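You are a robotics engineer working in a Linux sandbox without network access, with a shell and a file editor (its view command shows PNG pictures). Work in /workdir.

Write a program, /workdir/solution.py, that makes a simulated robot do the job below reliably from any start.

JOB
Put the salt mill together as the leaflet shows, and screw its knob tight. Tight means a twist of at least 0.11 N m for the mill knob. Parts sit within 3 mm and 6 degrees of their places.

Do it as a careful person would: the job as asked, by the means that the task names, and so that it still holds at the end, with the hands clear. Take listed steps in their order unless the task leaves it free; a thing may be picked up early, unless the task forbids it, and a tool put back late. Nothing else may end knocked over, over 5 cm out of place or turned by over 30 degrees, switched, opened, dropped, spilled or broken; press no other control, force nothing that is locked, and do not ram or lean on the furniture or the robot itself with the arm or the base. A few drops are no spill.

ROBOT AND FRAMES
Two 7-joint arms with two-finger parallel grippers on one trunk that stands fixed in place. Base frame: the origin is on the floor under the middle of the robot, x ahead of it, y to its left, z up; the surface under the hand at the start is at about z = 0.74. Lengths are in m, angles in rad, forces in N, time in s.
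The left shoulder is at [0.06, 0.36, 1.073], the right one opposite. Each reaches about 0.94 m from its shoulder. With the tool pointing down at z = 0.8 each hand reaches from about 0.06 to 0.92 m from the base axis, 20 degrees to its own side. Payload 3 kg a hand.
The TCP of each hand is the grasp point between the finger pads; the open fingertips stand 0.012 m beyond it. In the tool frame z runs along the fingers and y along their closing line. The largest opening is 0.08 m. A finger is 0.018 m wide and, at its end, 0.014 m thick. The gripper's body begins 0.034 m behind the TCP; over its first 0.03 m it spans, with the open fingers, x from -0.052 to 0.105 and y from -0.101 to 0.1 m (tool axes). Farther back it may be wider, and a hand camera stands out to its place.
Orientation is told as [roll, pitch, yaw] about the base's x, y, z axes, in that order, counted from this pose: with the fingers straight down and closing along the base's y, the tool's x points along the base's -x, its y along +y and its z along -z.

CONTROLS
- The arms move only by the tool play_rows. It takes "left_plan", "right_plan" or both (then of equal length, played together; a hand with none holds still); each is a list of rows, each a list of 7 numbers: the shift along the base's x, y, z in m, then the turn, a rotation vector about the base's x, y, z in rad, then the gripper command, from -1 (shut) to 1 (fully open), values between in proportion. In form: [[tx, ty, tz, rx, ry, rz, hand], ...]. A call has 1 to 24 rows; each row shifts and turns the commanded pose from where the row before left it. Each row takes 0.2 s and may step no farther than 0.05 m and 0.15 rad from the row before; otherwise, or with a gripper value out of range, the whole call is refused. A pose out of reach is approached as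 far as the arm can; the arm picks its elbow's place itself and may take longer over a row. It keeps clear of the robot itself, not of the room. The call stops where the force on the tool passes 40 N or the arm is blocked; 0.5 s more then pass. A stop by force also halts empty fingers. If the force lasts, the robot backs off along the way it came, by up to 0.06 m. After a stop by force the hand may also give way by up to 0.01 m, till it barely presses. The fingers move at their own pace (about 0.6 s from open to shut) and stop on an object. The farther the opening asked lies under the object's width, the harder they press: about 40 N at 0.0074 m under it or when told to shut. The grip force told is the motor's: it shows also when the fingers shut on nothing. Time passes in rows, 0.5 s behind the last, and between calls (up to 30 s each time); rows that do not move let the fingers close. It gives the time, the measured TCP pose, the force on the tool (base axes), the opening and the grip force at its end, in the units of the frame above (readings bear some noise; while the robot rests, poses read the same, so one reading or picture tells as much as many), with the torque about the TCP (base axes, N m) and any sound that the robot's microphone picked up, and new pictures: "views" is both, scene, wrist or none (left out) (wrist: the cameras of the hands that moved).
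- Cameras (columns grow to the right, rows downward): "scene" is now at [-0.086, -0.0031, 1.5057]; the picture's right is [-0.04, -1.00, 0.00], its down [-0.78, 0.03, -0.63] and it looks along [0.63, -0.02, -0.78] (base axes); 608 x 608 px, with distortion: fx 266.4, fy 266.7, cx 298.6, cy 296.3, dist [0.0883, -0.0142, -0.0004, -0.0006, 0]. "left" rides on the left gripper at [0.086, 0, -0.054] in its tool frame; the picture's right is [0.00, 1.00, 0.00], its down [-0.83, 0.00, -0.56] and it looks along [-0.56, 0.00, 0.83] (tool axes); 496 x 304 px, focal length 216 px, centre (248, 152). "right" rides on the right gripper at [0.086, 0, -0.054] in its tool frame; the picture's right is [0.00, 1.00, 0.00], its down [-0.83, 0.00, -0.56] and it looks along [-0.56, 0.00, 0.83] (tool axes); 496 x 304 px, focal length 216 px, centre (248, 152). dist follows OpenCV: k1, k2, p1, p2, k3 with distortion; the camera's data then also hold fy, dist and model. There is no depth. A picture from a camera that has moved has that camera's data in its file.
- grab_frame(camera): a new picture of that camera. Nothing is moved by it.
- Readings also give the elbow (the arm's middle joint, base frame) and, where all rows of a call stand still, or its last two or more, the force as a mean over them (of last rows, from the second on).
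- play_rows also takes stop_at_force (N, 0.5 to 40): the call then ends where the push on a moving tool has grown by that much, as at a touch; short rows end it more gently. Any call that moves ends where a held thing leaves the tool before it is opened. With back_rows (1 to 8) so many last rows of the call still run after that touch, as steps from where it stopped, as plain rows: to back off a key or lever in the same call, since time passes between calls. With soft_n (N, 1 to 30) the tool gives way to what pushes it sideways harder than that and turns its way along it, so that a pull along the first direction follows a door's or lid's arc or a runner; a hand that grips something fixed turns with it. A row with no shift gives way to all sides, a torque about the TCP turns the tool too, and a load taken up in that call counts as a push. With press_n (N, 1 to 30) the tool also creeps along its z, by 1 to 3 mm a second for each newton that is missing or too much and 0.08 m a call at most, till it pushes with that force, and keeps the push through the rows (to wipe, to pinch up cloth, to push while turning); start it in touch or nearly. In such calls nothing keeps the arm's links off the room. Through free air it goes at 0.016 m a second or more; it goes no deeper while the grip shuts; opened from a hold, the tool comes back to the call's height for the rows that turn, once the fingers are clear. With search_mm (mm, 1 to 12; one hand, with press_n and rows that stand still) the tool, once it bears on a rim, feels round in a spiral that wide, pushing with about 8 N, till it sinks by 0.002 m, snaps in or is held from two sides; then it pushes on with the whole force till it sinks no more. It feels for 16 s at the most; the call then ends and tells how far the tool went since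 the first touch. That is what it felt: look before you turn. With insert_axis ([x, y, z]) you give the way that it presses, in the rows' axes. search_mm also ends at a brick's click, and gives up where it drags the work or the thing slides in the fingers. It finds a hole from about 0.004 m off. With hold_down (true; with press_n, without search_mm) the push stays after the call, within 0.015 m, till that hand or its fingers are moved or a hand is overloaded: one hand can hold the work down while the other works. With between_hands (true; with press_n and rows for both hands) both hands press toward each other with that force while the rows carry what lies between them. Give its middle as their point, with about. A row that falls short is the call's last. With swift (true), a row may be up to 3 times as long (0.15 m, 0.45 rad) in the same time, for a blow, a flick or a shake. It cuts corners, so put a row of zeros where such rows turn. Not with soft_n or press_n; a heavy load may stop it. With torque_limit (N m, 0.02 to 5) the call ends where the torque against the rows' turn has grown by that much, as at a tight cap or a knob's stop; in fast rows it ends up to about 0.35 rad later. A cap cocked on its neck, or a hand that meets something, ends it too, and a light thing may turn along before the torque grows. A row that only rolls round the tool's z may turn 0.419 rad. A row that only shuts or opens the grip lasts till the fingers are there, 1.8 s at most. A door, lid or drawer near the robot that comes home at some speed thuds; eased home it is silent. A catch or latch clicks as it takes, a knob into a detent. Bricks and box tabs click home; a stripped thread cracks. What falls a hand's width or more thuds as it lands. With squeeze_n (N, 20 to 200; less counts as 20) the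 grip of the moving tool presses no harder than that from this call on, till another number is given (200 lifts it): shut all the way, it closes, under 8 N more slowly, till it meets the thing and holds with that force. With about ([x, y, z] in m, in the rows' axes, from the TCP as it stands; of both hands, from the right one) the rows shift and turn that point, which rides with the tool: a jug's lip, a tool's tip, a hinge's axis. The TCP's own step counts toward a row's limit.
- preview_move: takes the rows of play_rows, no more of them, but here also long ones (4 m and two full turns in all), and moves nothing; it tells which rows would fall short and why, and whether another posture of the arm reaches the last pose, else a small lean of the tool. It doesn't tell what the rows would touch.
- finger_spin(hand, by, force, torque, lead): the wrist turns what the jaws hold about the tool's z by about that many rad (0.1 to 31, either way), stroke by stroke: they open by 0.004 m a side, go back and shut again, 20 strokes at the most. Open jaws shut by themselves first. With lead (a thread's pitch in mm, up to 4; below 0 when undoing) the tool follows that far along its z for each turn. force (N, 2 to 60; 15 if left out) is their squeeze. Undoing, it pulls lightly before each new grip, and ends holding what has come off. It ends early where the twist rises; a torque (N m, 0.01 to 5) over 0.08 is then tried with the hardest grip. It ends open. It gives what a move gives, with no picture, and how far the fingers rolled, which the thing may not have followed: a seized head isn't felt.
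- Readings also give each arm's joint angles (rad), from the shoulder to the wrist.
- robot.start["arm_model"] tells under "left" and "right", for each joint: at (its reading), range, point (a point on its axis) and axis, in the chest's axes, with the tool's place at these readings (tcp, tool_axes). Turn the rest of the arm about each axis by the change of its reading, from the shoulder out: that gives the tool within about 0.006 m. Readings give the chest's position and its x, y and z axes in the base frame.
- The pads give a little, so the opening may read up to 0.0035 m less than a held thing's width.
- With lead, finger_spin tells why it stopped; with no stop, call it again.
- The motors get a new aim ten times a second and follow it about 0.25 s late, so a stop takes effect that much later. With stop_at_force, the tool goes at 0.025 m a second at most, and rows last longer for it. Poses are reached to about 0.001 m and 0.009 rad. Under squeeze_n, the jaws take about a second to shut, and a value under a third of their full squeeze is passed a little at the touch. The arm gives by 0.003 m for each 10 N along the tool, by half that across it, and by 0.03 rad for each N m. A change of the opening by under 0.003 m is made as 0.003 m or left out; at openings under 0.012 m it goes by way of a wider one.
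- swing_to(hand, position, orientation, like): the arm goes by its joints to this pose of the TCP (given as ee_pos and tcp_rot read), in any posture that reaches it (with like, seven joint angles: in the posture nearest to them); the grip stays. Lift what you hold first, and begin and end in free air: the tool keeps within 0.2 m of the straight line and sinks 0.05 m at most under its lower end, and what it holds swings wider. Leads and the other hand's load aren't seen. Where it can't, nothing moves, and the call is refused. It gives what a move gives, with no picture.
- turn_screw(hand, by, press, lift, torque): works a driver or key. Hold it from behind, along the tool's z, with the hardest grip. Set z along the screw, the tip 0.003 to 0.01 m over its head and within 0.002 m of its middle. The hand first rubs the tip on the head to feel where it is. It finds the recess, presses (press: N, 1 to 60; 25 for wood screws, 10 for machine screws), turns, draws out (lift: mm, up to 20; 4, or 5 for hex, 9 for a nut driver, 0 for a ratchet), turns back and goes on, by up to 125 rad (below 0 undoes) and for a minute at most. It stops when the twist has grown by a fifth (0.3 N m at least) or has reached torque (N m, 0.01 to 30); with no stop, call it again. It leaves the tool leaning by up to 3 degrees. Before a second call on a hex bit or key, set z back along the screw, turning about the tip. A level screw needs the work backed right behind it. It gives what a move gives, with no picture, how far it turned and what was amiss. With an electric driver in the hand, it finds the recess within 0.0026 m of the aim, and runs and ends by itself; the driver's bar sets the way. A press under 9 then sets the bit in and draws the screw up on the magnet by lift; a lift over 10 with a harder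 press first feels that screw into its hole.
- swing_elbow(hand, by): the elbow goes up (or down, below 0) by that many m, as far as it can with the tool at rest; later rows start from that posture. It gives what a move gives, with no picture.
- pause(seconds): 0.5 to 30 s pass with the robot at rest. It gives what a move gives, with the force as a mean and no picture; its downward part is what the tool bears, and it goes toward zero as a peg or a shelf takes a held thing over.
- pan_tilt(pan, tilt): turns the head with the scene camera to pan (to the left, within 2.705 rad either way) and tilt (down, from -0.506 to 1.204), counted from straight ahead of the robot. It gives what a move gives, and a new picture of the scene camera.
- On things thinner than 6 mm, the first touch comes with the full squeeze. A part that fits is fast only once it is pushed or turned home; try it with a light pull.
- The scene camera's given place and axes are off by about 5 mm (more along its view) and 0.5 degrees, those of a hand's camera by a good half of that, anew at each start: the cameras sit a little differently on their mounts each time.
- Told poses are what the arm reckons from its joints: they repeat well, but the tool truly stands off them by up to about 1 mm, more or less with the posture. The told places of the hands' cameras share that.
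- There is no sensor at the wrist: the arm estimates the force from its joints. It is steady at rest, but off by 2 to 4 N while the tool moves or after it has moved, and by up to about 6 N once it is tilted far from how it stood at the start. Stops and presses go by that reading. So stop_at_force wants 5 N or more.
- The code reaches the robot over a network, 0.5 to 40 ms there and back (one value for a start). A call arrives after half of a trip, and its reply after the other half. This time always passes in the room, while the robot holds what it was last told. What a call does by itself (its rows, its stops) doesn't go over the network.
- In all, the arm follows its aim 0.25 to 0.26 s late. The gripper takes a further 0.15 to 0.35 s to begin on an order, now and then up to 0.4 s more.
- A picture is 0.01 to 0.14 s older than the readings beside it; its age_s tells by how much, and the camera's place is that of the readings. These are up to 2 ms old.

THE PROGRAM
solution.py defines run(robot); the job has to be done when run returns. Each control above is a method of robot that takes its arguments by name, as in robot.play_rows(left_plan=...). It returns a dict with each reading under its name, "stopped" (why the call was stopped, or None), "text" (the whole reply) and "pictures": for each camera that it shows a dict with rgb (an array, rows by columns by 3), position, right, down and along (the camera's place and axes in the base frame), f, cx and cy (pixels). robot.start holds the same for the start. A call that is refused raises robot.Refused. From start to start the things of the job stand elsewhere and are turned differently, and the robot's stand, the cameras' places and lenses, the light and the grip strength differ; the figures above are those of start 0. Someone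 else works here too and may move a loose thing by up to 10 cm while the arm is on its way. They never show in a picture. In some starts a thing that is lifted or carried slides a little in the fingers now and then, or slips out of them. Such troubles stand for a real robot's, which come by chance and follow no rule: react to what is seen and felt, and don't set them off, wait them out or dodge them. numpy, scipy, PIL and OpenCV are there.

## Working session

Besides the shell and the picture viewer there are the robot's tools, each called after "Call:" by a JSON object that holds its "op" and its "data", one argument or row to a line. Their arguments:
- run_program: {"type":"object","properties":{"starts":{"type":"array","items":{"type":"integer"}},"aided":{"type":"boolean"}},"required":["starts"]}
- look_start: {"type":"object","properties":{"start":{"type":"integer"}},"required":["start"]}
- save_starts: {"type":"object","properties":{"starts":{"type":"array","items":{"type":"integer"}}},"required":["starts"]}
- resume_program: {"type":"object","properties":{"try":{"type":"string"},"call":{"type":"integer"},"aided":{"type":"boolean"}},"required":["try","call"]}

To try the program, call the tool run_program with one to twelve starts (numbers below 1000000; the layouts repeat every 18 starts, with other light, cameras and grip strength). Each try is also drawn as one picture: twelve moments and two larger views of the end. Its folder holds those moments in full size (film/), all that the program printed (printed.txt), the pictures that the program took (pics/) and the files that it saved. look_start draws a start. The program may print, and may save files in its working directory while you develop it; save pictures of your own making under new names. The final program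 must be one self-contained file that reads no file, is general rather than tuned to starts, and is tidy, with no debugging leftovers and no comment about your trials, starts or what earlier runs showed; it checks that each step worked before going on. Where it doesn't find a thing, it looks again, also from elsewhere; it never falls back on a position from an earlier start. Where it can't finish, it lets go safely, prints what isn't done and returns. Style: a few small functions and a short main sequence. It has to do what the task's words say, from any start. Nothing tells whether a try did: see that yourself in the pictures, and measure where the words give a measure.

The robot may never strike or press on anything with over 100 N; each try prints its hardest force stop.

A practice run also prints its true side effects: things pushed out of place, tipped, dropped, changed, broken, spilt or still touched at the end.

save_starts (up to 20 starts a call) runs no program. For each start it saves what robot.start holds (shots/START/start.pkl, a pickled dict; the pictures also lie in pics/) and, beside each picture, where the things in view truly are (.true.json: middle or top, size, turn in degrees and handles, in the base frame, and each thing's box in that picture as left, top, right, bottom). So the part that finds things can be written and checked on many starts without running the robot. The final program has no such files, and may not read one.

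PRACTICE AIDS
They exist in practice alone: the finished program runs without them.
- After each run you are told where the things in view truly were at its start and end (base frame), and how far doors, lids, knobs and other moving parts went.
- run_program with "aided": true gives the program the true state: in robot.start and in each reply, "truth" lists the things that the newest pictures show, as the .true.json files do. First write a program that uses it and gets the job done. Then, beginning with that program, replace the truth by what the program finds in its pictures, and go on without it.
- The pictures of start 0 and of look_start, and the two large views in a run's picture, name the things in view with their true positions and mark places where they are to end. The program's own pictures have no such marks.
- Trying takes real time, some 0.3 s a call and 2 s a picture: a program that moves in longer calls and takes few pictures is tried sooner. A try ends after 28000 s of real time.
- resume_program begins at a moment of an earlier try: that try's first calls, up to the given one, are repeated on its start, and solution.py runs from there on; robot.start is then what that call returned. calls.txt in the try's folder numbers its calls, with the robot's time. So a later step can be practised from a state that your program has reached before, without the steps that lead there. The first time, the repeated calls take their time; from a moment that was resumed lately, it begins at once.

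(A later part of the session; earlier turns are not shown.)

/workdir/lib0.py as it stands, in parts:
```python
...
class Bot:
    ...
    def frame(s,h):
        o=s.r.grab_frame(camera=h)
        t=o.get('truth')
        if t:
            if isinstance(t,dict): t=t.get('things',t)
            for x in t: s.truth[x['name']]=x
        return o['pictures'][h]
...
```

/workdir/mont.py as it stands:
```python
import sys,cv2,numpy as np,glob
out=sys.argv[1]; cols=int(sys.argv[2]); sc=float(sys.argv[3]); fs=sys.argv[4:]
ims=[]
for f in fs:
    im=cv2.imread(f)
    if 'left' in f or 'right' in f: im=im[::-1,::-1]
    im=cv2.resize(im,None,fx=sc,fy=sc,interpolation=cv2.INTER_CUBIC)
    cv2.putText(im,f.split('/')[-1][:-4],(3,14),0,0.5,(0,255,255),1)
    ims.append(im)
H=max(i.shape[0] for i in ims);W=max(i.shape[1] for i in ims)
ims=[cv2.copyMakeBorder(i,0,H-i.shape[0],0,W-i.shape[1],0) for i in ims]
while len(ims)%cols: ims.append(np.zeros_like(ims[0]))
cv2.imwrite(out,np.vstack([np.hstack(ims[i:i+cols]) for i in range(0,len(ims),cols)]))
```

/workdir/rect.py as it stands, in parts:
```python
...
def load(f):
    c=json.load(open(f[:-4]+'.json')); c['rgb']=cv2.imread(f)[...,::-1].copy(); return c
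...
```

Call:
{"op": "run_program", "data": {
  "starts": [2,3,6,7,8,12],
  "aided": true
}}

```text
start 2: the program ran to its end; ended at 65 s after 50 calls; force stops 0; side effects: none; picture: runs/014_start2/film.png
truly, at the start (base frame, m): mill foot middle [0.662, -0.186, 0.821], turned -41.0 degrees; grinding cone middle [0.598, -0.061, 0.749], turned 8.0 degrees; grinding ring middle [0.46, -0.157, 0.75], turned 132.0 degrees; mill spring middle [0.698, -0.032, 0.749], turned 143.0 degrees; mill housing middle [0.717, -0.344, 0.765], turned 54.0 degrees; clear barrel middle [0.723, 0.098, 0.77], turned -86.0 degrees; barrel plate middle [0.578, -0.444, 0.747], turned 17.0 degrees; mill head middle [0.618, 0.113, 0.753], turned 86.0 degrees; mill knob middle [0.575, -0.271, 0.749], turned 125.0 degrees; salt mill leaflet middle [0.88, -0.01, 0.873], turned -95.0 degrees
truly, at the end (base frame, m): mill foot middle [0.662, -0.186, 0.821], turned -41.0 degrees; grinding cone middle [0.662, -0.186, 0.763], turned 46.0 degrees; grinding ring middle [0.46, -0.157, 0.75], turned 132.0 degrees; mill spring middle [0.698, -0.032, 0.749], turned 143.0 degrees; mill housing middle [0.717, -0.344, 0.765], turned 54.0 degrees; clear barrel middle [0.723, 0.098, 0.77], turned -86.0 degrees; barrel plate middle [0.578, -0.444, 0.747], turned 17.0 degrees; mill head middle [0.618, 0.113, 0.753], turned 86.0 degrees; mill knob middle [0.575, -0.271, 0.749], turned 125.0 degrees; salt mill leaflet middle [0.88, -0.01, 0.873], turned -95.0 degrees; pourer block middle [0.555, 0.78, 0.751], turned -90.0 degrees
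Pose(p=array([0.5998, 0.0694, 1.0997]), heading=4.707476608984215, lean=0.5920009261232776) [0.333 0.08  0.038 1.984 0.682 0.965 1.571]
Pose(p=array([ 0.5998, -0.2313,  1.0995]), heading=1.569841317510078, lean=0.5970037194080958) [-0.124 -0.014  0.188  2.073  0.668  1.14   1.332]
cone right head 4.96->4.99 q [ 0.47  0.82  0.27  1.61 -0.92  1.34 -0.6 ] mine [ 0.68  0.79  0.01  1.63 -0.75  1.24 -0.68]
  before cone [0.598, -0.061, 0.749] yaw 8.0 tilt 0 z [0.74, 0.759]
  held 0.0251 [ 0.5982 -0.061   0.757 ] cone [0.598, -0.061, 0.75] yaw 8.0 tilt 0 z [0.74, 0.759]
  over [0. 0.] cone [0.662, -0.186, 0.916] yaw 14.0 tilt 0 z [0.907, 0.926] foot [0.662, -0.186, 0.821] yaw -41.0 tilt 0 z [0.74, 0.903]
  down [ 0.6615 -0.1862  0.8132] [ 0.6 -1.2  1.3] None cone [0.662, -0.186, 0.806] yaw 14.0 tilt 1 z [0.796, 0.815] ['clock: 49.7']
   ['clock: 50.8']
  done cone [0.662, -0.186, 0.763] yaw 46.0 tilt 0 z [0.754, 0.773] foot [0.662, -0.186, 0.821] yaw -41.0 tilt 0 z [0.74, 0.903]
Pose(p=array([ 0.6621, -0.1867,  0.7853]), heading=np.float64(5.252217801500852), lean=1.1880625397310847) [ 0.5 -0.8  1.9] cone [0.662, -0.186, 0.763] yaw 46.0 tilt 0 z [0.754, 0.773]
seated 0.0121
cone [0.662, -0.186, 0.763] yaw 46.0 tilt 0 z [0.754, 0.773] foot [0.662, -0.186, 0.821] yaw -41.0 tilt 0 z [0.74, 0.903]

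start 3: the program ran to its end; ended at 76 s after 58 calls; force stops 0; side effects: none; picture: runs/014_start3/film.png
truly, at the start (base frame, m): mill foot middle [0.617, -0.142, 0.821], turned 7.0 degrees; grinding cone middle [0.593, 0.157, 0.749], turned 98.0 degrees; grinding ring middle [0.695, -0.056, 0.75], turned -69.0 degrees; mill spring middle [0.749, -0.149, 0.749], turned -148.0 degrees; mill housing middle [0.442, -0.038, 0.765], turned -135.0 degrees; clear barrel middle [0.618, 0.071, 0.77], turned 111.0 degrees; barrel plate middle [0.676, -0.388, 0.747], turned -57.0 degrees; mill head middle [0.578, 0.311, 0.753], turned -31.0 degrees; mill knob middle [0.563, -0.037, 0.749], turned 42.0 degrees
truly, at the end (base frame, m): mill foot middle [0.617, -0.142, 0.821], turned 7.0 degrees; grinding cone middle [0.617, -0.142, 0.763], turned 104.0 degrees; grinding ring middle [0.695, -0.056, 0.75], turned -69.0 degrees; mill spring middle [0.749, -0.149, 0.749], turned -148.0 degrees; mill housing middle [0.442, -0.038, 0.765], turned -135.0 degrees; clear barrel middle [0.618, 0.071, 0.77], turned 111.0 degrees; barrel plate middle [0.676, -0.388, 0.747], turned -57.0 degrees; mill head middle [0.578, 0.311, 0.753], turned -31.0 degrees; mill knob middle [0.563, -0.037, 0.749], turned 42.0 degrees; salt mill leaflet middle [0.918, -0.132, 0.873], turned -87.0 degrees
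Pose(p=array([0.6009, 0.0692, 1.1001]), heading=4.706471635055692, lean=0.5950009283699312) [0.267 0.084 0.103 1.979 0.681 0.965 1.569]
Pose(p=array([ 0.6012, -0.23  ,  1.0997]), heading=1.5762990910123675, lean=0.5930333687483298) [-0.127 -0.005  0.194  2.061  0.66   1.15   1.337]
cone left head 4.35->4.24 q [ 0.26  0.62 -0.09  1.96  1.    1.05  0.64] mine [0.17 0.61 0.01 1.96 0.95 1.02 0.67]
  before cone [0.593, 0.157, 0.749] yaw 98.0 tilt 0 z [0.74, 0.759]
  held 0.0251 [0.5927 0.1569 0.7569] cone [0.593, 0.157, 0.75] yaw 98.0 tilt 0 z [0.74, 0.759]
  over [-0. -0.] cone [0.617, -0.143, 0.916] yaw 82.0 tilt 0 z [0.907, 0.926] foot [0.617, -0.142, 0.821] yaw 7.0 tilt 0 z [0.74, 0.903]
  down [ 0.6168 -0.1421  0.8131] [-1.8 -2.4  2.5] None cone [0.617, -0.142, 0.806] yaw 82.0 tilt 0 z [0.796, 0.815] ['clock: 53.0']
   ['clock: 54.1']
  done cone [0.617, -0.142, 0.763] yaw 104.0 tilt 0 z [0.754, 0.773] foot [0.617, -0.142, 0.821] yaw 7.0 tilt 0 z [0.74, 0.903]
Pose(p=array([ 0.6177, -0.1421,  0.7854]), heading=np.float64(1.1650966609579627), lean=1.1890084711274287) [ 0.5 -1.6 -0.1] cone [0.617, -0.142, 0.763] yaw 104.0 tilt 0 z [0.754, 0.773]
seated 0.012
cone [0.617, -0.142, 0.763] yaw 104.0 tilt 0 z [0.754, 0.773] foot [0.617, -0.142, 0.821] yaw 7.0 tilt 0 z [0.74, 0.903]

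start 6: the program crashed; ended at 24 s after 9 calls; force stops 0; side effects: none; picture: runs/014_start6/film.png
truly, at the start (base frame, m): mill foot middle [0.561, 0.017, 0.821], turned 25.0 degrees; grinding cone middle [0.817, 0.229, 0.749], turned -19.0 degrees; grinding ring middle [0.614, -0.167, 0.75], turned 76.0 degrees; mill spring middle [0.647, -0.263, 0.749], turned -81.0 degrees; mill housing middle [0.724, -0.061, 0.765], turned 59.0 degrees; clear barrel middle [0.717, 0.036, 0.77], turned 75.0 degrees; barrel plate middle [0.737, -0.39, 0.747], turned -69.0 degrees; mill head middle [0.558, 0.201, 0.753], turned -59.0 degrees; mill knob middle [0.647, -0.305, 0.749], turned 49.0 degrees
truly, at the end (base frame, m): mill foot middle [0.561, 0.017, 0.821], turned 25.0 degrees; grinding cone middle [0.817, 0.229, 0.749], turned -19.0 degrees; grinding ring middle [0.614, -0.167, 0.75], turned 76.0 degrees; mill spring middle [0.647, -0.263, 0.749], turned -81.0 degrees; mill housing middle [0.724, -0.061, 0.765], turned 59.0 degrees; clear barrel middle [0.717, 0.036, 0.77], turned 75.0 degrees; barrel plate middle [0.737, -0.39, 0.747], turned -69.0 degrees; mill head middle [0.558, 0.201, 0.753], turned -59.0 degrees; mill knob middle [0.647, -0.305, 0.749], turned 49.0 degrees
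Pose(p=array([0.6002, 0.0694, 1.0998]), heading=4.709469979319355, lean=0.5960009291113927) [0.358 0.082 0.01  1.983 0.689 0.967 1.566]
Pose(p=array([ 0.6005, -0.2302,  1.0994]), heading=1.5687169824738887, lean=0.5970009298491379) [-0.066 -0.014  0.133  2.073  0.67   1.134  1.333]
Traceback (most recent call last):
  File "solution.py", line 354, in run
    try: run2(robot)
         ~~~~^^^^^^^
  File "solution.py", line 368, in run2
    L=TRUTH['card']; an=math.radians(L['yaw']+90); b.card=(*(txy('card')-0.0965*flat(an)[:2]),an)
      ~~~~~^^^^^^^^
KeyError: 'card'

start 7: the program crashed; ended at 23 s after 9 calls; force stops 0; side effects: none; picture: runs/014_start7/film.png
truly, at the start (base frame, m): mill foot middle [0.595, -0.153, 0.821], turned -15.0 degrees; grinding cone middle [0.756, -0.081, 0.749], turned 171.0 degrees; grinding ring middle [0.762, 0.053, 0.75], turned 17.0 degrees; mill spring middle [0.796, 0.183, 0.749], turned -102.0 degrees; mill housing middle [0.856, -0.372, 0.765], turned 58.0 degrees; clear barrel middle [0.858, 0.102, 0.77], turned 58.0 degrees; barrel plate middle [0.716, -0.252, 0.747], turned -89.0 degrees; mill head middle [0.664, 0.002, 0.753], turned -49.0 degrees; mill knob middle [0.723, -0.366, 0.749], turned -10.0 degrees
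truly, at the end (base frame, m): mill foot middle [0.595, -0.153, 0.821], turned -15.0 degrees; grinding cone middle [0.756, -0.081, 0.749], turned 171.0 degrees; grinding ring middle [0.762, 0.053, 0.75], turned 17.0 degrees; mill housing middle [0.856, -0.372, 0.765], turned 58.0 degrees; clear barrel middle [0.858, 0.102, 0.77], turned 58.0 degrees; barrel plate middle [0.716, -0.252, 0.747], turned -89.0 degrees; mill head middle [0.664, 0.002, 0.753], turned -49.0 degrees; mill knob middle [0.723, -0.366, 0.749], turned -10.0 degrees
Pose(p=array([0.6002, 0.07  , 1.1007]), heading=4.706936056026368, lean=0.5880332319548245) [0.33  0.086 0.037 1.974 0.677 0.979 1.578]
Pose(p=array([ 0.6   , -0.2302,  1.1002]), heading=1.57125675113583, lean=0.5880020769234836) [-0.051 -0.016  0.12   2.072  0.658  1.138  1.34 ]
Traceback (most recent call last):
  File "solution.py", line 354, in run
    try: run2(robot)
         ~~~~^^^^^^^
  File "solution.py", line 368, in run2
    L=TRUTH['card']; an=math.radians(L['yaw']+90); b.card=(*(txy('card')-0.0965*flat(an)[:2]),an)
      ~~~~~^^^^^^^^
KeyError: 'card'

start 8: the program ran to its end; ended at 87 s after 60 calls; force stops 0; side effects: none; picture: runs/014_start8/film.png
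truly, at the start (base frame, m): mill foot middle [0.551, -0.178, 0.821], turned -143.0 degrees; grinding cone middle [0.662, -0.039, 0.749], turned -16.0 degrees; grinding ring middle [0.691, -0.103, 0.75], turned -37.0 degrees; mill spring middle [0.668, 0.188, 0.749], turned 59.0 degrees; mill housing middle [0.702, -0.421, 0.765], turned -5.0 degrees; clear barrel middle [0.59, 0.071, 0.77], turned 167.0 degrees; barrel plate middle [0.709, -0.222, 0.747], turned 106.0 degrees; mill head middle [0.523, -0.042, 0.753], turned 50.0 degrees; mill knob middle [0.573, -0.327, 0.749], turned -16.0 degrees
truly, at the end (base frame, m): mill foot middle [0.551, -0.178, 0.821], turned -143.0 degrees; grinding cone middle [0.551, -0.178, 0.763], turned 39.0 degrees; grinding ring middle [0.691, -0.103, 0.75], turned -37.0 degrees; mill housing middle [0.702, -0.421, 0.765], turned -5.0 degrees; barrel plate middle [0.709, -0.222, 0.747], turned 106.0 degrees; mill head middle [0.523, -0.042, 0.753], turned 50.0 degrees; mill knob middle [0.573, -0.327, 0.749], turned -16.0 degrees; salt mill leaflet middle [0.909, -0.126, 0.873], turned -96.0 degrees
Pose(p=array([0.5999, 0.0684, 1.1011]), heading=4.712823309086502, lean=0.5870057644369064) [0.333 0.082 0.04  1.979 0.675 0.967 1.583]
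Pose(p=array([ 0.6005, -0.2288,  1.1004]), heading=1.570592653589793, lean=0.5899999999999999) [-0.253 -0.016  0.325  2.072  0.663  1.136  1.337]
cone right head 5.20->5.33 q [ 0.39  0.92  0.37  1.46 -1.14  1.3  -0.78] mine [ 0.65  0.88  0.01  1.48 -0.88  1.14 -0.86]
  before cone [0.662, -0.039, 0.749] yaw -16.0 tilt 0 z [0.74, 0.759]
  held 0.0257 [ 0.6625 -0.039   0.7565] cone [0.663, -0.039, 0.75] yaw -16.0 tilt 0 z [0.74, 0.759]
  over [2.5e-03 1.0e-04] cone [0.55, -0.178, 0.917] yaw 27.0 tilt 0 z [0.907, 0.927] foot [0.551, -0.178, 0.821] yaw -143.0 tilt 0 z [0.74, 0.903]
  down [ 0.5485 -0.1789  0.8135] [1.1 2.6 2. ] None cone [0.551, -0.179, 0.806] yaw 27.0 tilt 1 z [0.796, 0.816] ['clock: 58.2']
   ['clock: 59.2']
  done cone [0.551, -0.178, 0.763] yaw 39.0 tilt 0 z [0.754, 0.773] foot [0.551, -0.178, 0.821] yaw -143.0 tilt 0 z [0.74, 0.903]
Pose(p=array([ 0.5514, -0.1773,  0.7859]), heading=np.float64(0.21793455946818763), lean=1.1860140908008323) [ 2.5 -1.6 -0.2] cone [0.551, -0.178, 0.763] yaw 39.0 tilt 0 z [0.754, 0.773]
seated 0.0119
cone [0.551, -0.178, 0.763] yaw 39.0 tilt 0 z [0.754, 0.773] foot [0.551, -0.178, 0.821] yaw -143.0 tilt 0 z [0.74, 0.903]

start 12: the program ran to its end; ended at 68 s after 56 calls; force stops 0; side effects: none; picture: runs/014_start12/film.png
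truly, at the start (base frame, m): mill foot middle [0.487, -0.225, 0.821], turned -163.0 degrees; grinding cone middle [0.616, -0.306, 0.749], turned -134.0 degrees; grinding ring middle [0.758, -0.365, 0.75], turned 135.0 degrees; mill spring middle [0.75, 0.101, 0.749], turned -156.0 degrees; mill housing middle [0.773, -0.191, 0.765], turned 106.0 degrees; clear barrel middle [0.692, -0.203, 0.77], turned 93.0 degrees; barrel plate middle [0.495, -0.433, 0.747], turned 68.0 degrees; mill head middle [0.701, -0.037, 0.753], turned -134.0 degrees; mill knob middle [0.735, -0.523, 0.749], turned -126.0 degrees; salt mill leaflet middle [0.932, -0.24, 0.873], turned -90.0 degrees
truly, at the end (base frame, m): mill foot middle [0.487, -0.225, 0.821], turned -163.0 degrees; grinding cone middle [0.487, -0.225, 0.763], turned -170.0 degrees; grinding ring middle [0.758, -0.365, 0.75], turned 135.0 degrees; mill spring middle [0.75, 0.101, 0.749], turned -156.0 degrees; mill housing middle [0.773, -0.191, 0.765], turned 106.0 degrees; clear barrel middle [0.692, -0.203, 0.77], turned 93.0 degrees; barrel plate middle [0.495, -0.433, 0.747], turned 68.0 degrees; mill head middle [0.701, -0.037, 0.753], turned -134.0 degrees; mill knob middle [0.735, -0.523, 0.749], turned -126.0 degrees; pourer block middle [0.555, 0.73, 0.751], turned -90.0 degrees; salt mill leaflet middle [0.932, -0.24, 0.873], turned -90.0 degrees
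Pose(p=array([0.6006, 0.0703, 1.0997]), heading=4.713669048356548, lean=0.5950113726645029) [0.304 0.084 0.065 1.983 0.684 0.965 1.573]
Pose(p=array([ 0.5999, -0.2319,  1.1001]), heading=1.5674633676173424, lean=0.600000932040045) [-0.447 -0.019  0.508  2.075  0.679  1.14   1.323]
cone right head 2.19->2.14 q [-0.36  0.75  0.32  1.76  0.39  1.22  0.64] mine [-0.1   0.72  0.02  1.74  0.58  1.3   0.53]
  before cone [0.616, -0.306, 0.749] yaw -134.0 tilt 0 z [0.74, 0.759]
  held 0.0254 [ 0.617  -0.3056  0.757 ] cone [0.617, -0.306, 0.75] yaw -134.0 tilt 0 z [0.74, 0.759]
  over [-0.  0.] cone [0.486, -0.226, 0.917] yaw -128.0 tilt 0 z [0.907, 0.926] foot [0.487, -0.225, 0.821] yaw -163.0 tilt 0 z [0.74, 0.903]
  down [ 0.4869 -0.2255  0.8133] [ 0.2 -0.1  1.7] None cone [0.487, -0.226, 0.806] yaw -128.0 tilt 0 z [0.797, 0.816] ['clock: 53.3']
   ['clock: 54.3']
  done cone [0.487, -0.225, 0.763] yaw -170.0 tilt 0 z [0.754, 0.773] foot [0.487, -0.225, 0.821] yaw -163.0 tilt 0 z [0.74, 0.903]
Pose(p=array([ 0.4866, -0.2259,  0.7863]), heading=np.float64(2.402240650696022), lean=1.1890140032860406) [-0.1  0.5 -1.1] cone [0.487, -0.225, 0.763] yaw -170.0 tilt 0 z [0.754, 0.773]
seated 0.0122
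cone [0.487, -0.225, 0.763] yaw -170.0 tilt 0 z [0.754, 0.773] foot [0.487, -0.225, 0.821] yaw -163.0 tilt 0 z [0.74, 0.903]
```

```bash
cd /workdir; fs=""; for r in 014_start2 014_start3 014_start6 014_start7 014_start8 014_start12; do fs="$fs $(ls runs/$r/pics/*_left.png | sed -n 2p) $(ls runs/$r/pics/*_right.png | sed -n 2p)"; done; python mont.py v/a.png 4 0.9 $fs; cat runs/014_start2/pics/00[1-9]*_left.json | head -30
```

```text
{"position": [0.5998, 0.0284, 1.1935], "right": [-1.0, 0.0039, 0.0013], "down": [0.0039, 1.0, 0.0059], "along": [-0.0013, 0.0059, -1.0], "f": 216.2, "cx": 248.0, "cy": 152.0, "age_s": 0.022}
```

View /workdir/v/a.png

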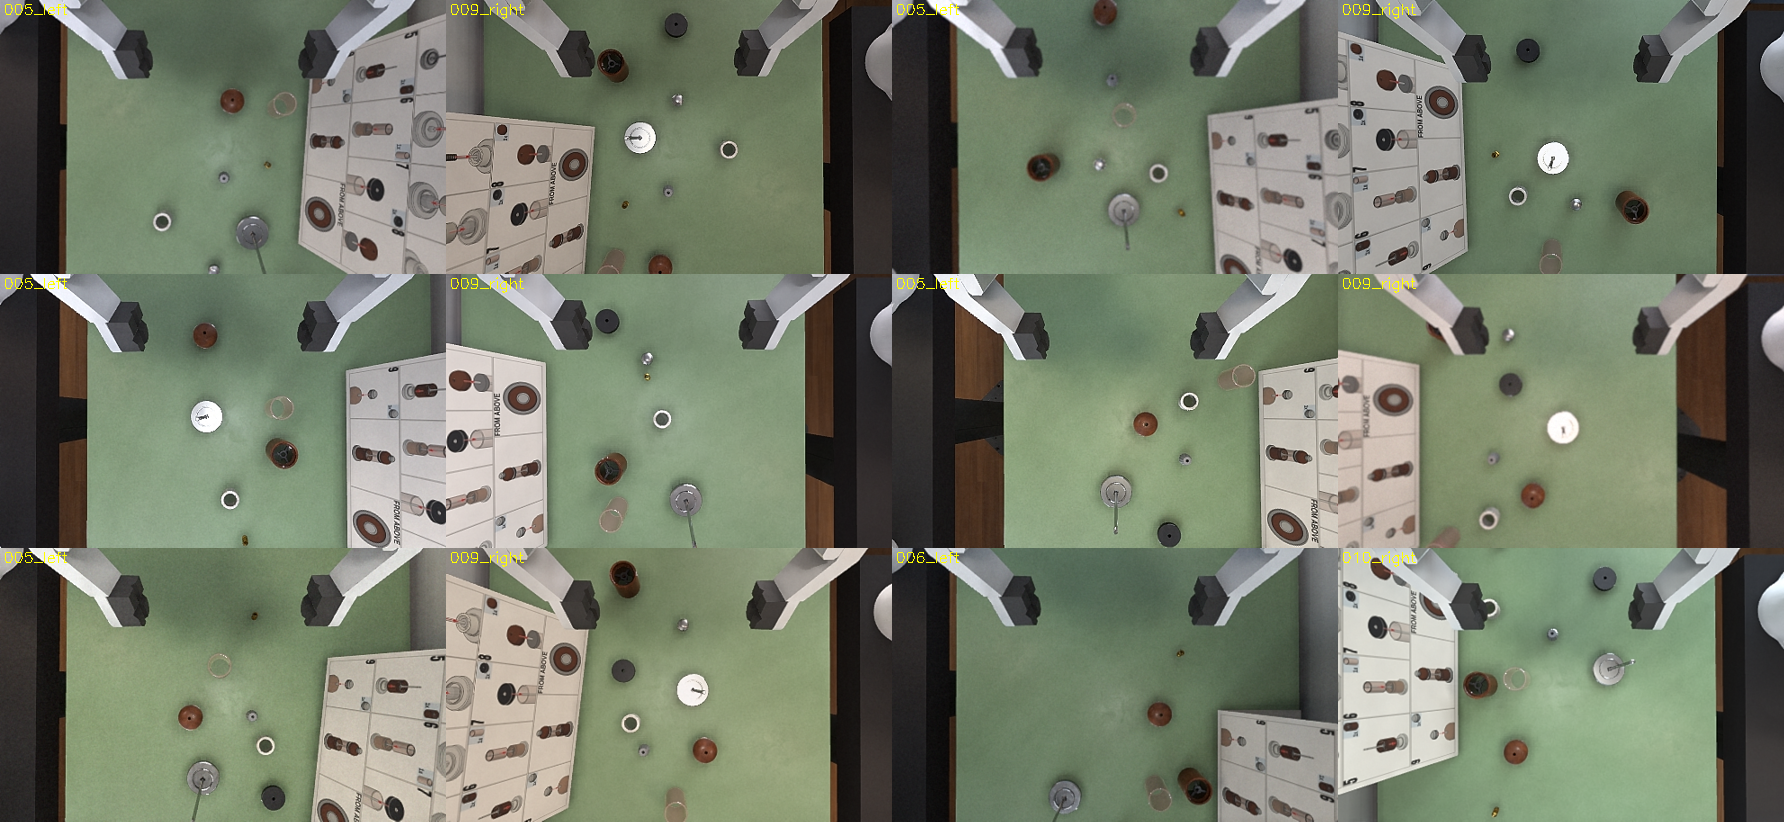

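```bash
cd /workdir && python - <<'E'
import cv2,numpy as np,glob,json
ims=[]
for r in ['014_start2','014_start3','014_start6','014_start7','014_start8','014_start12']:
  for side in ['left','right']:
    f=sorted(glob.glob(f'runs/{r}/pics/*_{side}.png'))[1]
    print(r,side,json.load(open(f[:-4]+'.json'))['f'])
    im=cv2.imread(f)[::-1,::-1]
    c=np.hstack([im[20:100,105:185],im[20:100,311:391]])
    c=np.clip(255*(c/255.)**0.7,0,255).astype(np.uint8)
    ims.append(cv2.resize(c,None,fx=4,fy=4,interpolation=cv2.INTER_CUBIC))
cv2.imwrite('v/a.png',np.vstack([np.hstack(ims[i:i+3]) for i in range(0,12,3)]))
E
```

```text
014_start2 left 216.2
014_start2 right 216.2
014_start3 left 216.2
014_start3 right 216.2
014_start6 left 216.2
014_start6 right 216.2
014_start7 left 216.2
014_start7 right 216.2
014_start8 left 216.2
014_start8 right 216.2
014_start12 left 216.2
014_start12 right 216.2
```

View /workdir/v/a.png

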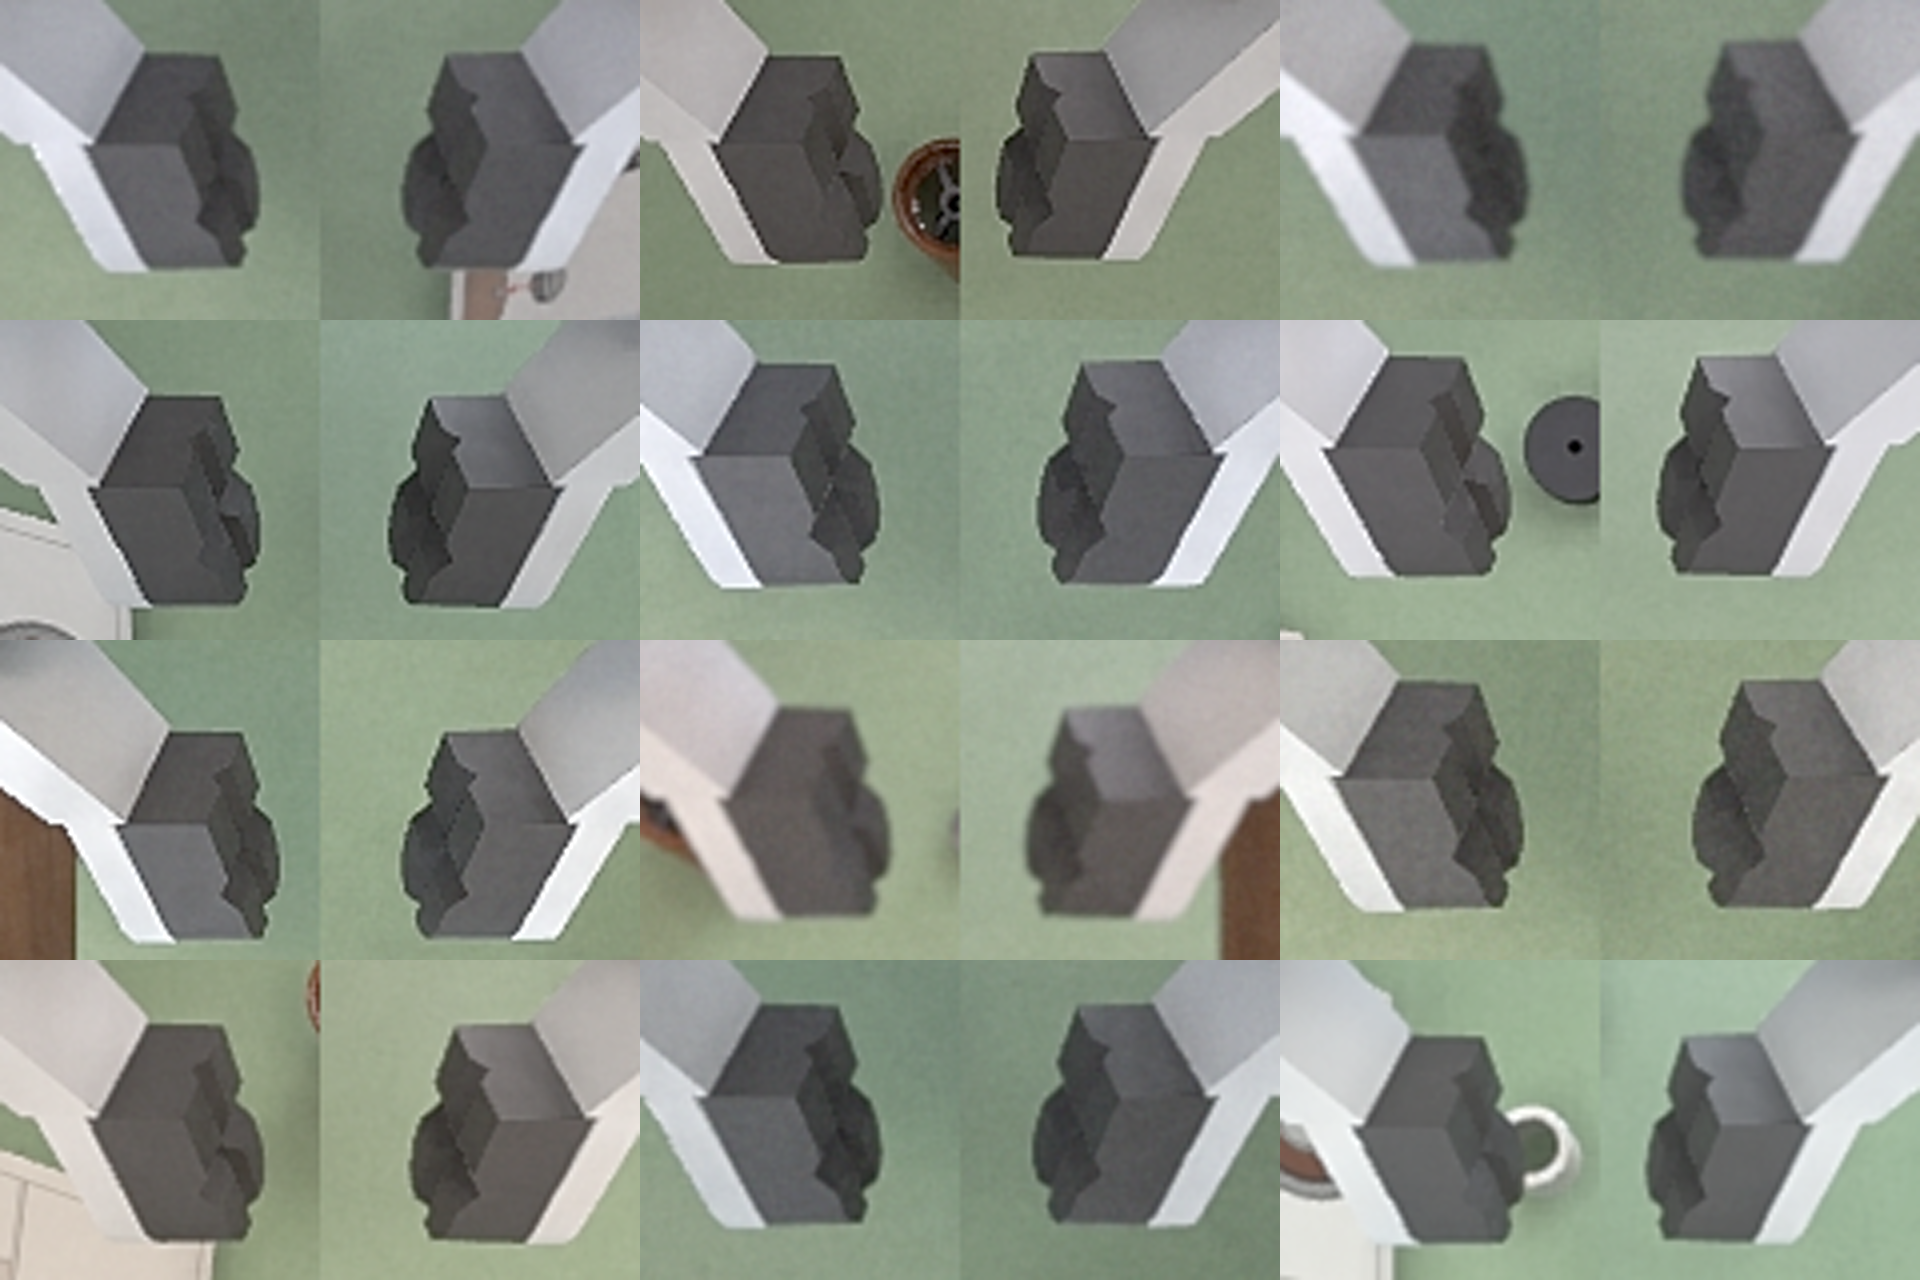

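```bash
cd /workdir && cp -r src src_old1 && cat > src/a_head.py <<'E'
"""Assemble the salt mill on its shaft, in the leaflet's order, and screw its knob tight."""
import itertools
import math
from collections import namedtuple

import cv2
import numpy as np
from scipy.optimize import least_squares, linear_sum_assignment
from scipy.spatial.transform import Rotation

TABLE = 0.74
TIP = TABLE + 0.163            # top of the shaft
UP = np.array([0.0, 0.0, 1.0])
LEAN = math.radians(45)        # leaning so, the hand passes the shaft and its camera looks down on it
LOWEST = 0.813                 # leaning so, the camera stays just over the shaft's tip
CLEAR = 0.97                   # height at which the hand and its load pass over the mill

# Outer radius, height, width between the jaws, height of the TCP over the underside when held,
# and height of the underside over the table when fitted. Listed in the leaflet's order.
Part = namedtuple("Part", "radius height width grasp seat")
PARTS = {
    "foot": Part(0.0370, 0.014, 0.0057, 0.150, 0.0),
    "cone": Part(0.0130, 0.019, 0.0253, 0.017, 0.014),
    "ring": Part(0.0200, 0.020, 0.0394, 0.017, 0.014),
    "spring": Part(0.0063, 0.019, 0.0118, 0.017, 0.033),
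    "housing": Part(0.0285, 0.050, 0.0566, 0.046, 0.014),
    "barrel": Part(0.0240, 0.060, 0.0470, 0.050, 0.057),
    "plate": Part(0.0265, 0.015, 0.0522, 0.017, 0.111),
    "head": Part(0.0290, 0.026, 0.0565, 0.017, 0.126),
    "knob": Part(0.0130, 0.018, 0.0243, 0.015, 0.152),
}


class Trouble(Exception):
    """A step can't be finished."""


E
cat > src/b_arm.py <<'E'
# ---------------------------------------------------------------- arms

# Place of the TCP, heading of the tool's x (not wrapped; pi at the start) and lean, camera side up.
Pose = namedtuple("Pose", "p heading lean")


def flat(angle):
    return np.array([math.cos(angle), math.sin(angle), 0.0])


def wrap(angle):
    return (angle + math.pi) % (2 * math.pi) - math.pi


def at(xy, z):
    return np.array([xy[0], xy[1], z])


def level(pose, z):
    return pose._replace(p=at(pose.p, z))


def shifted(pose, ahead, left=0.0):
    return pose._replace(p=pose.p + ahead * flat(pose.heading) + left * flat(pose.heading + math.pi / 2))


def tool_axes(pose):
    x = math.cos(pose.lean) * flat(pose.heading) + math.sin(pose.lean) * UP
    z = math.sin(pose.lean) * flat(pose.heading) - math.cos(pose.lean) * UP
    return np.column_stack([x, np.cross(z, x), z])


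def along(poses, step, turn):
    """The straight way through some poses, cut into pieces of at most step and turn."""
    way = poses[:1]
    for a, b in zip(poses, poses[1:]):
        angle = math.hypot(b.heading - a.heading, b.lean - a.lean)
        n = math.ceil(max(np.linalg.norm(b.p - a.p) / step, angle / turn, 0.5))
        way += [Pose(*(u + (v - u) * k / n for u, v in zip(a, b))) for k in range(1, n + 1)]
    return way


class Chain:
    """The kinematics of one arm."""

    def __init__(self, model, chest):
        self.zero = np.array(model["at"])
        self.low, self.high = np.array(model["range"]).T
        self.axes = np.array(model["axis"])
        self.axes /= np.linalg.norm(self.axes, axis=1)[:, None]
        self.points = np.array(model["point"]) + chest
        self.tcp = np.array(model["tcp"]) + chest
        self.tool = Rotation.from_matrix(np.array(model["tool_axes"]).T).as_matrix()

    def forward(self, q):
        """The TCP, the tool's axes, and a point and the axis of each joint."""
        turns = Rotation.from_rotvec(self.axes * (q - self.zero)[:, None]).as_matrix()
        rot, shift, points, axes = np.eye(3), np.zeros(3), np.empty((7, 3)), np.empty((7, 3))
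        for i in range(7):
            points[i], axes[i] = rot @ self.points[i] + shift, rot @ self.axes[i]
            rot = rot @ turns[i]
            shift = points[i] - rot @ self.points[i]
        return rot @ self.tcp + shift, rot @ self.tool, points, axes

    def inverse(self, pose, q):
        """Joint angles near q that reach the pose well within their ranges, or None."""
        goal = tool_axes(pose)
        for _ in range(30):
            tcp, tool, points, axes = self.forward(q)
            error = np.r_[pose.p - tcp, 0.3 * Rotation.from_matrix(goal @ tool.T).as_rotvec()]
            jac = np.vstack([np.cross(axes, tcp - points).T, 0.3 * axes.T])
            inv = jac.T @ np.linalg.inv(jac @ jac.T + 1e-4 * np.eye(6))
            ease = -0.3 * ((2 * q - self.low - self.high) / (self.high - self.low)) ** 7
            ease[2] -= 0.2 * q[2]
            step = inv @ error + ease - inv @ (jac @ ease)
            q = np.clip(q + step * min(1.0, 0.3 / np.abs(step).max()), self.low, self.high)
            if np.linalg.norm(error) < 1e-3:
                return q if self.margin(q) > 0.05 else None
        return None

    def margin(self, q):
        """How far the nearest joint is from its end; a stretched elbow or wrist counts as one."""
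        return min(np.minimum(q - self.low, self.high - q).min(), q[3] - 0.45, q[5] - 0.05)


class Arm:
    """One arm with its gripper and camera."""

    def __init__(self, robot, side):
        self.robot, self.side = robot, side
        self.chain = Chain(robot.start["arm_model"][side], np.array(robot.start["chest position"]))
        self.shoulder = self.chain.points[0]
        self.sign = math.copysign(1, self.shoulder[1])
        self.home = Pose(np.array([0.33, 0.62 * self.sign, 1.1]), math.pi + 0.7 * self.sign, 0.0)
        self.reply = robot.start
        self.heading, self.grip = math.pi, 1.0
        self.mount = np.zeros(3)       # how far the camera sits off its told place, in its own axes

    def read(self, name):
        return np.array(self.reply[f"{self.side}_{name}"])

    @property
    def axes(self):
        return Rotation.from_euler("xyz", self.read("tcp_rot")).as_matrix() @ np.diag([-1.0, 1.0, -1.0])

    @property
    def pose(self):
        x, y, z = self.axes.T
        heading = self.heading + wrap(math.atan2(y[0], -y[1]) - self.heading)
        return Pose(self.read("ee_pos"), heading, math.atan2(x[2], -z[2]))

    @property
    def width(self):
        return float(self.read("width"))

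    def bearing(self, xy):
        return math.atan2(xy[1] - self.shoulder[1], xy[0] - self.shoulder[0])

    def drawn_in(self, pose):
        """The pose at a reach where the hand can turn every way."""
        return pose._replace(p=at(self.shoulder + 0.55 * flat(self.bearing(pose.p)), pose.p[2]))

    def play(self, rows, **options):
        self.reply = self.robot.play_rows(**{f"{self.side}_plan": rows}, **options)
        return self.reply["stopped"]

    def move(self, *goals, step=0.04, turn=0.12, **options):
        """Go straight from pose to pose. Returns whether the hand got there."""
        poses = along([self.pose, *goals], step, turn)
        axes = [self.axes] + [tool_axes(pose) for pose in poses[1:]]
        rows = [[*(b.p - a.p).tolist(), *Rotation.from_matrix(v @ u.T).as_rotvec().tolist(), self.grip]
                for a, b, u, v in zip(poses, poses[1:], axes, axes[1:])]
        for first in range(0, len(rows), 24):
            stopped = self.play(rows[first:first + 24], **options)
            self.heading = poses[min(first + 12, len(rows))].heading
            self.heading = self.pose.heading
            if stopped:
                return False
        return self.is_at(goals[-1], 0.01)

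    def is_at(self, goal, tolerance):
        turned = Rotation.from_matrix(self.axes @ tool_axes(goal).T).magnitude()
        return np.linalg.norm(self.pose.p - goal.p) < tolerance and turned < 15 * tolerance

    def settle(self, goal):
        """Go to a nearby pose and trim away what is left of the error."""
        for _ in range(4):
            if self.is_at(goal, 0.0004) or not self.move(goal, step=0.015, turn=0.06):
                break
        return self.is_at(goal, 0.002)

    def lower(self, goal):
        """Go slowly, and stop at a touch. Returns whether the hand got there untouched."""
        return self.move(goal, step=0.005, stop_at_force=6)

    def rise(self):
        if self.pose.p[2] < CLEAR - 0.002:
            self.move(level(self.pose, CLEAR), step=0.03)

    def jaws(self, width, **options):
        self.grip = min(1.0, max(-1.0, width / 0.04 - 1))
        self.play([[0.0] * 6 + [self.grip]], **options)

    def wait(self, seconds=0.5):
        self.reply = self.robot.pause(seconds=seconds)


E
cat > src/c_plan.py <<'E'
# ---------------------------------------------------------------- clearance and planning

# The hand as balls (x, y, z, radius in mm, tool frame): body, side block, camera and wrist.
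HAND = 1e-3 * np.array(
    [(0, y, z, 24) for y in range(-80, 81, 20) for z in (-58, -80, -95)]
    + [(-42, y, z, 14) for y in (-8, 8) for z in (-56, -75)]
    + [(35, 0, -92, 7), (50, 0, -86, 7), (65, 0, -81, 7), (91, 0, -68, 19)]
    + [(0, 0, z, 47) for z in (-140, -175, -215, -255)] + [(-25, y, -140, 32) for y in (-60, 60)])
FINGER = 1e-3 * np.array([(0, 7, 2, 11), (0, 14, -15, 12), (0, 18, -30, 13)])
CARD_WIDTH, CARD_DEPTH, CARD_HEIGHT = 0.42, 0.19, 0.265

Way = namedtuple("Way", "gap margin")
Stance = namedtuple("Stance", "arm pose merit")


def balls(arm, pose, q, opening):
    """The fingers, the hand and the forearm as balls in the base frame."""
    finger = FINGER + [0, opening / 2, 0, 0]
    hand = np.vstack([finger, finger * [1, -1, 1, 1], HAND])
    joints = arm.chain.forward(q)[2]
    forearm = np.linspace(joints[3], joints[4], 7)
    centres = np.vstack([hand[:, :3] @ tool_axes(pose).T + pose.p, forearm])
    return centres, np.r_[hand[:, 3], np.full(7, 0.065)]


class Bench:
    """The arms, and where things stand: the loose parts, the foot with what is on it, the leaflet."""

    def __init__(self, robot):
        self.arms = [Arm(robot, "left"), Arm(robot, "right")]
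        self.places = {}
        self.card = None       # middle of the leaflet's lower edge, and the heading it leans in
        self.built = []

    def other(self, arm):
        return self.arms[arm is self.arms[0]]

    def posts(self, skip):
        """Upright cylinders (x, y, radius, top) that stand in for the parts."""
        posts = []
        for name, xy in self.places.items():
            if name not in skip:
                stack = [(PARTS[name].radius, PARTS[name].height)]
                if name == "foot":
                    stack += [(PARTS[n].radius, PARTS[n].seat + PARTS[n].height) for n in self.built]
                    stack.append((0.003, TIP - TABLE))
                posts += [(*xy, radius, TABLE + top) for radius, top in stack]
        return np.array(posts).reshape(-1, 4)

    def gaps(self, points, skip=()):
        """How far each point is from the nearest part or from the leaflet."""
        posts = self.posts(skip)
        out = np.linalg.norm(points[:, None, :2] - posts[:, :2], axis=2) - posts[:, 2]
        over = points[:, None, 2] - posts[:, 3]
        gaps = np.hypot(np.maximum(out, 0), np.maximum(over, 0)).min(axis=1, initial=1.0)
        if self.card is None:
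            return gaps
        rel = points - at(self.card, TABLE)
        back, side = rel @ flat(self.card[2]), rel @ flat(self.card[2] + math.pi / 2)
        front = (rel[:, 2] * CARD_DEPTH - back * CARD_HEIGHT) / math.hypot(CARD_DEPTH, CARD_HEIGHT)
        outside = np.maximum([front, np.abs(side) - CARD_WIDTH / 2, rel[:, 2] - CARD_HEIGHT], 0)
        return np.minimum(gaps, np.maximum(np.hypot(*outside[:2]), outside[2]) - 0.008)

    def follow(self, arm, poses, q, opening, skip=()):
        """The least clearance and joint margin on the way through some poses; below 0 where it fails."""
        gap = margin = 1.0
        for pose in along(poses, 0.03, 0.25):
            q = None if q is None else arm.chain.inverse(pose, q)
            if q is None:
                return Way(-1.0, -1.0)
            centres, radii = balls(arm, pose, q, opening)
            gap = min(gap, (self.gaps(centres, skip) - radii).min())
            margin = min(margin, arm.chain.margin(q))
        return Way(gap, margin)

    def stances(self, arm, lean, way, opening, skip):
        """The headings at which the arm can take the way that way(pose) makes from a pose, best first."""
        found = []
        bearing = arm.bearing(way(Pose(None, 0.0, lean))[0].p)
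        for heading in bearing + np.radians(np.arange(30, 331, 15)):
            poses = way(Pose(None, heading, lean))
            check = self.follow(arm, poses, posture(arm, poses[0]), opening, skip)
            if check.gap > 0.004 and check.margin > 0.2:
                merit = min(check.gap, 0.03) / 0.03 + min(check.margin, 0.7) / 0.7
                found.append(Stance(arm, poses[0], merit - 0.1 * abs(heading - arm.heading)))
        return sorted(found, key=lambda stance: -stance.merit)

    def room(self, xy, skip):
        """Free room round a place on the table; none where an arm reaches it badly."""
        if max(np.linalg.norm(xy - arm.shoulder[:2]) for arm in self.arms) > 0.68:
            return 0.0
        room = self.gaps(at(xy, TABLE)[None], skip)[0]
        return room if "foot" in skip else min(room, np.linalg.norm(xy - self.places["foot"]) - 0.08)

    def free_place(self, name):
        """A roomy place in front of the robot to put a part."""
        grid = [np.array([x, y]) for x in np.arange(0.38, 0.64, 0.02) for y in np.arange(-0.24, 0.25, 0.03)]
        return max(grid, key=lambda xy: min(self.room(xy, [name]), 0.15) - 0.05 * np.linalg.norm(xy - [0.45, 0]))


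def posture(arm, pose):
    """The joint angles that the arm takes when it goes to a pose from its usual posture, or None."""
    near = arm.drawn_in(pose)
    q = arm.chain.zero
    for step in along([Pose(near.p, math.pi + arm.bearing(pose.p), 0.0), near, pose], 0.15, 0.6):
        q = None if q is None else arm.chain.inverse(step, q)
    return q


def travel(bench, arm, goal):
    """Take the hand up, across and down to a pose over the parts, by a way that is clear."""
    arm.rise()
    here = arm.pose
    if arm.is_at(goal, 0.005):
        return
    ways = []
    for height in (CLEAR, 1.08):
        up, over = (level(pose, max(height, pose.p[2])) for pose in (here, goal))
        for way in ([up, over, goal], [up, arm.drawn_in(up), arm.drawn_in(over), over, goal]):
            check = bench.follow(arm, [here, *way], arm.read("joint angles"), arm.width, ["foot"])
            ways.append((min(check.gap / 0.02, check.margin / 0.2, 1.0), way))
    merit, way = max(ways, key=lambda pair: pair[0])
    if merit <= 0 or not arm.move(*way):
        raise Trouble(f"the {arm.side} hand finds no clear way")


def call_up(bench, arm, goal):
    """Send the other arm home, then this one to a pose."""
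    travel(bench, bench.other(arm), bench.other(arm).home)
    travel(bench, arm, goal)


E
```

```text
(no output)
```

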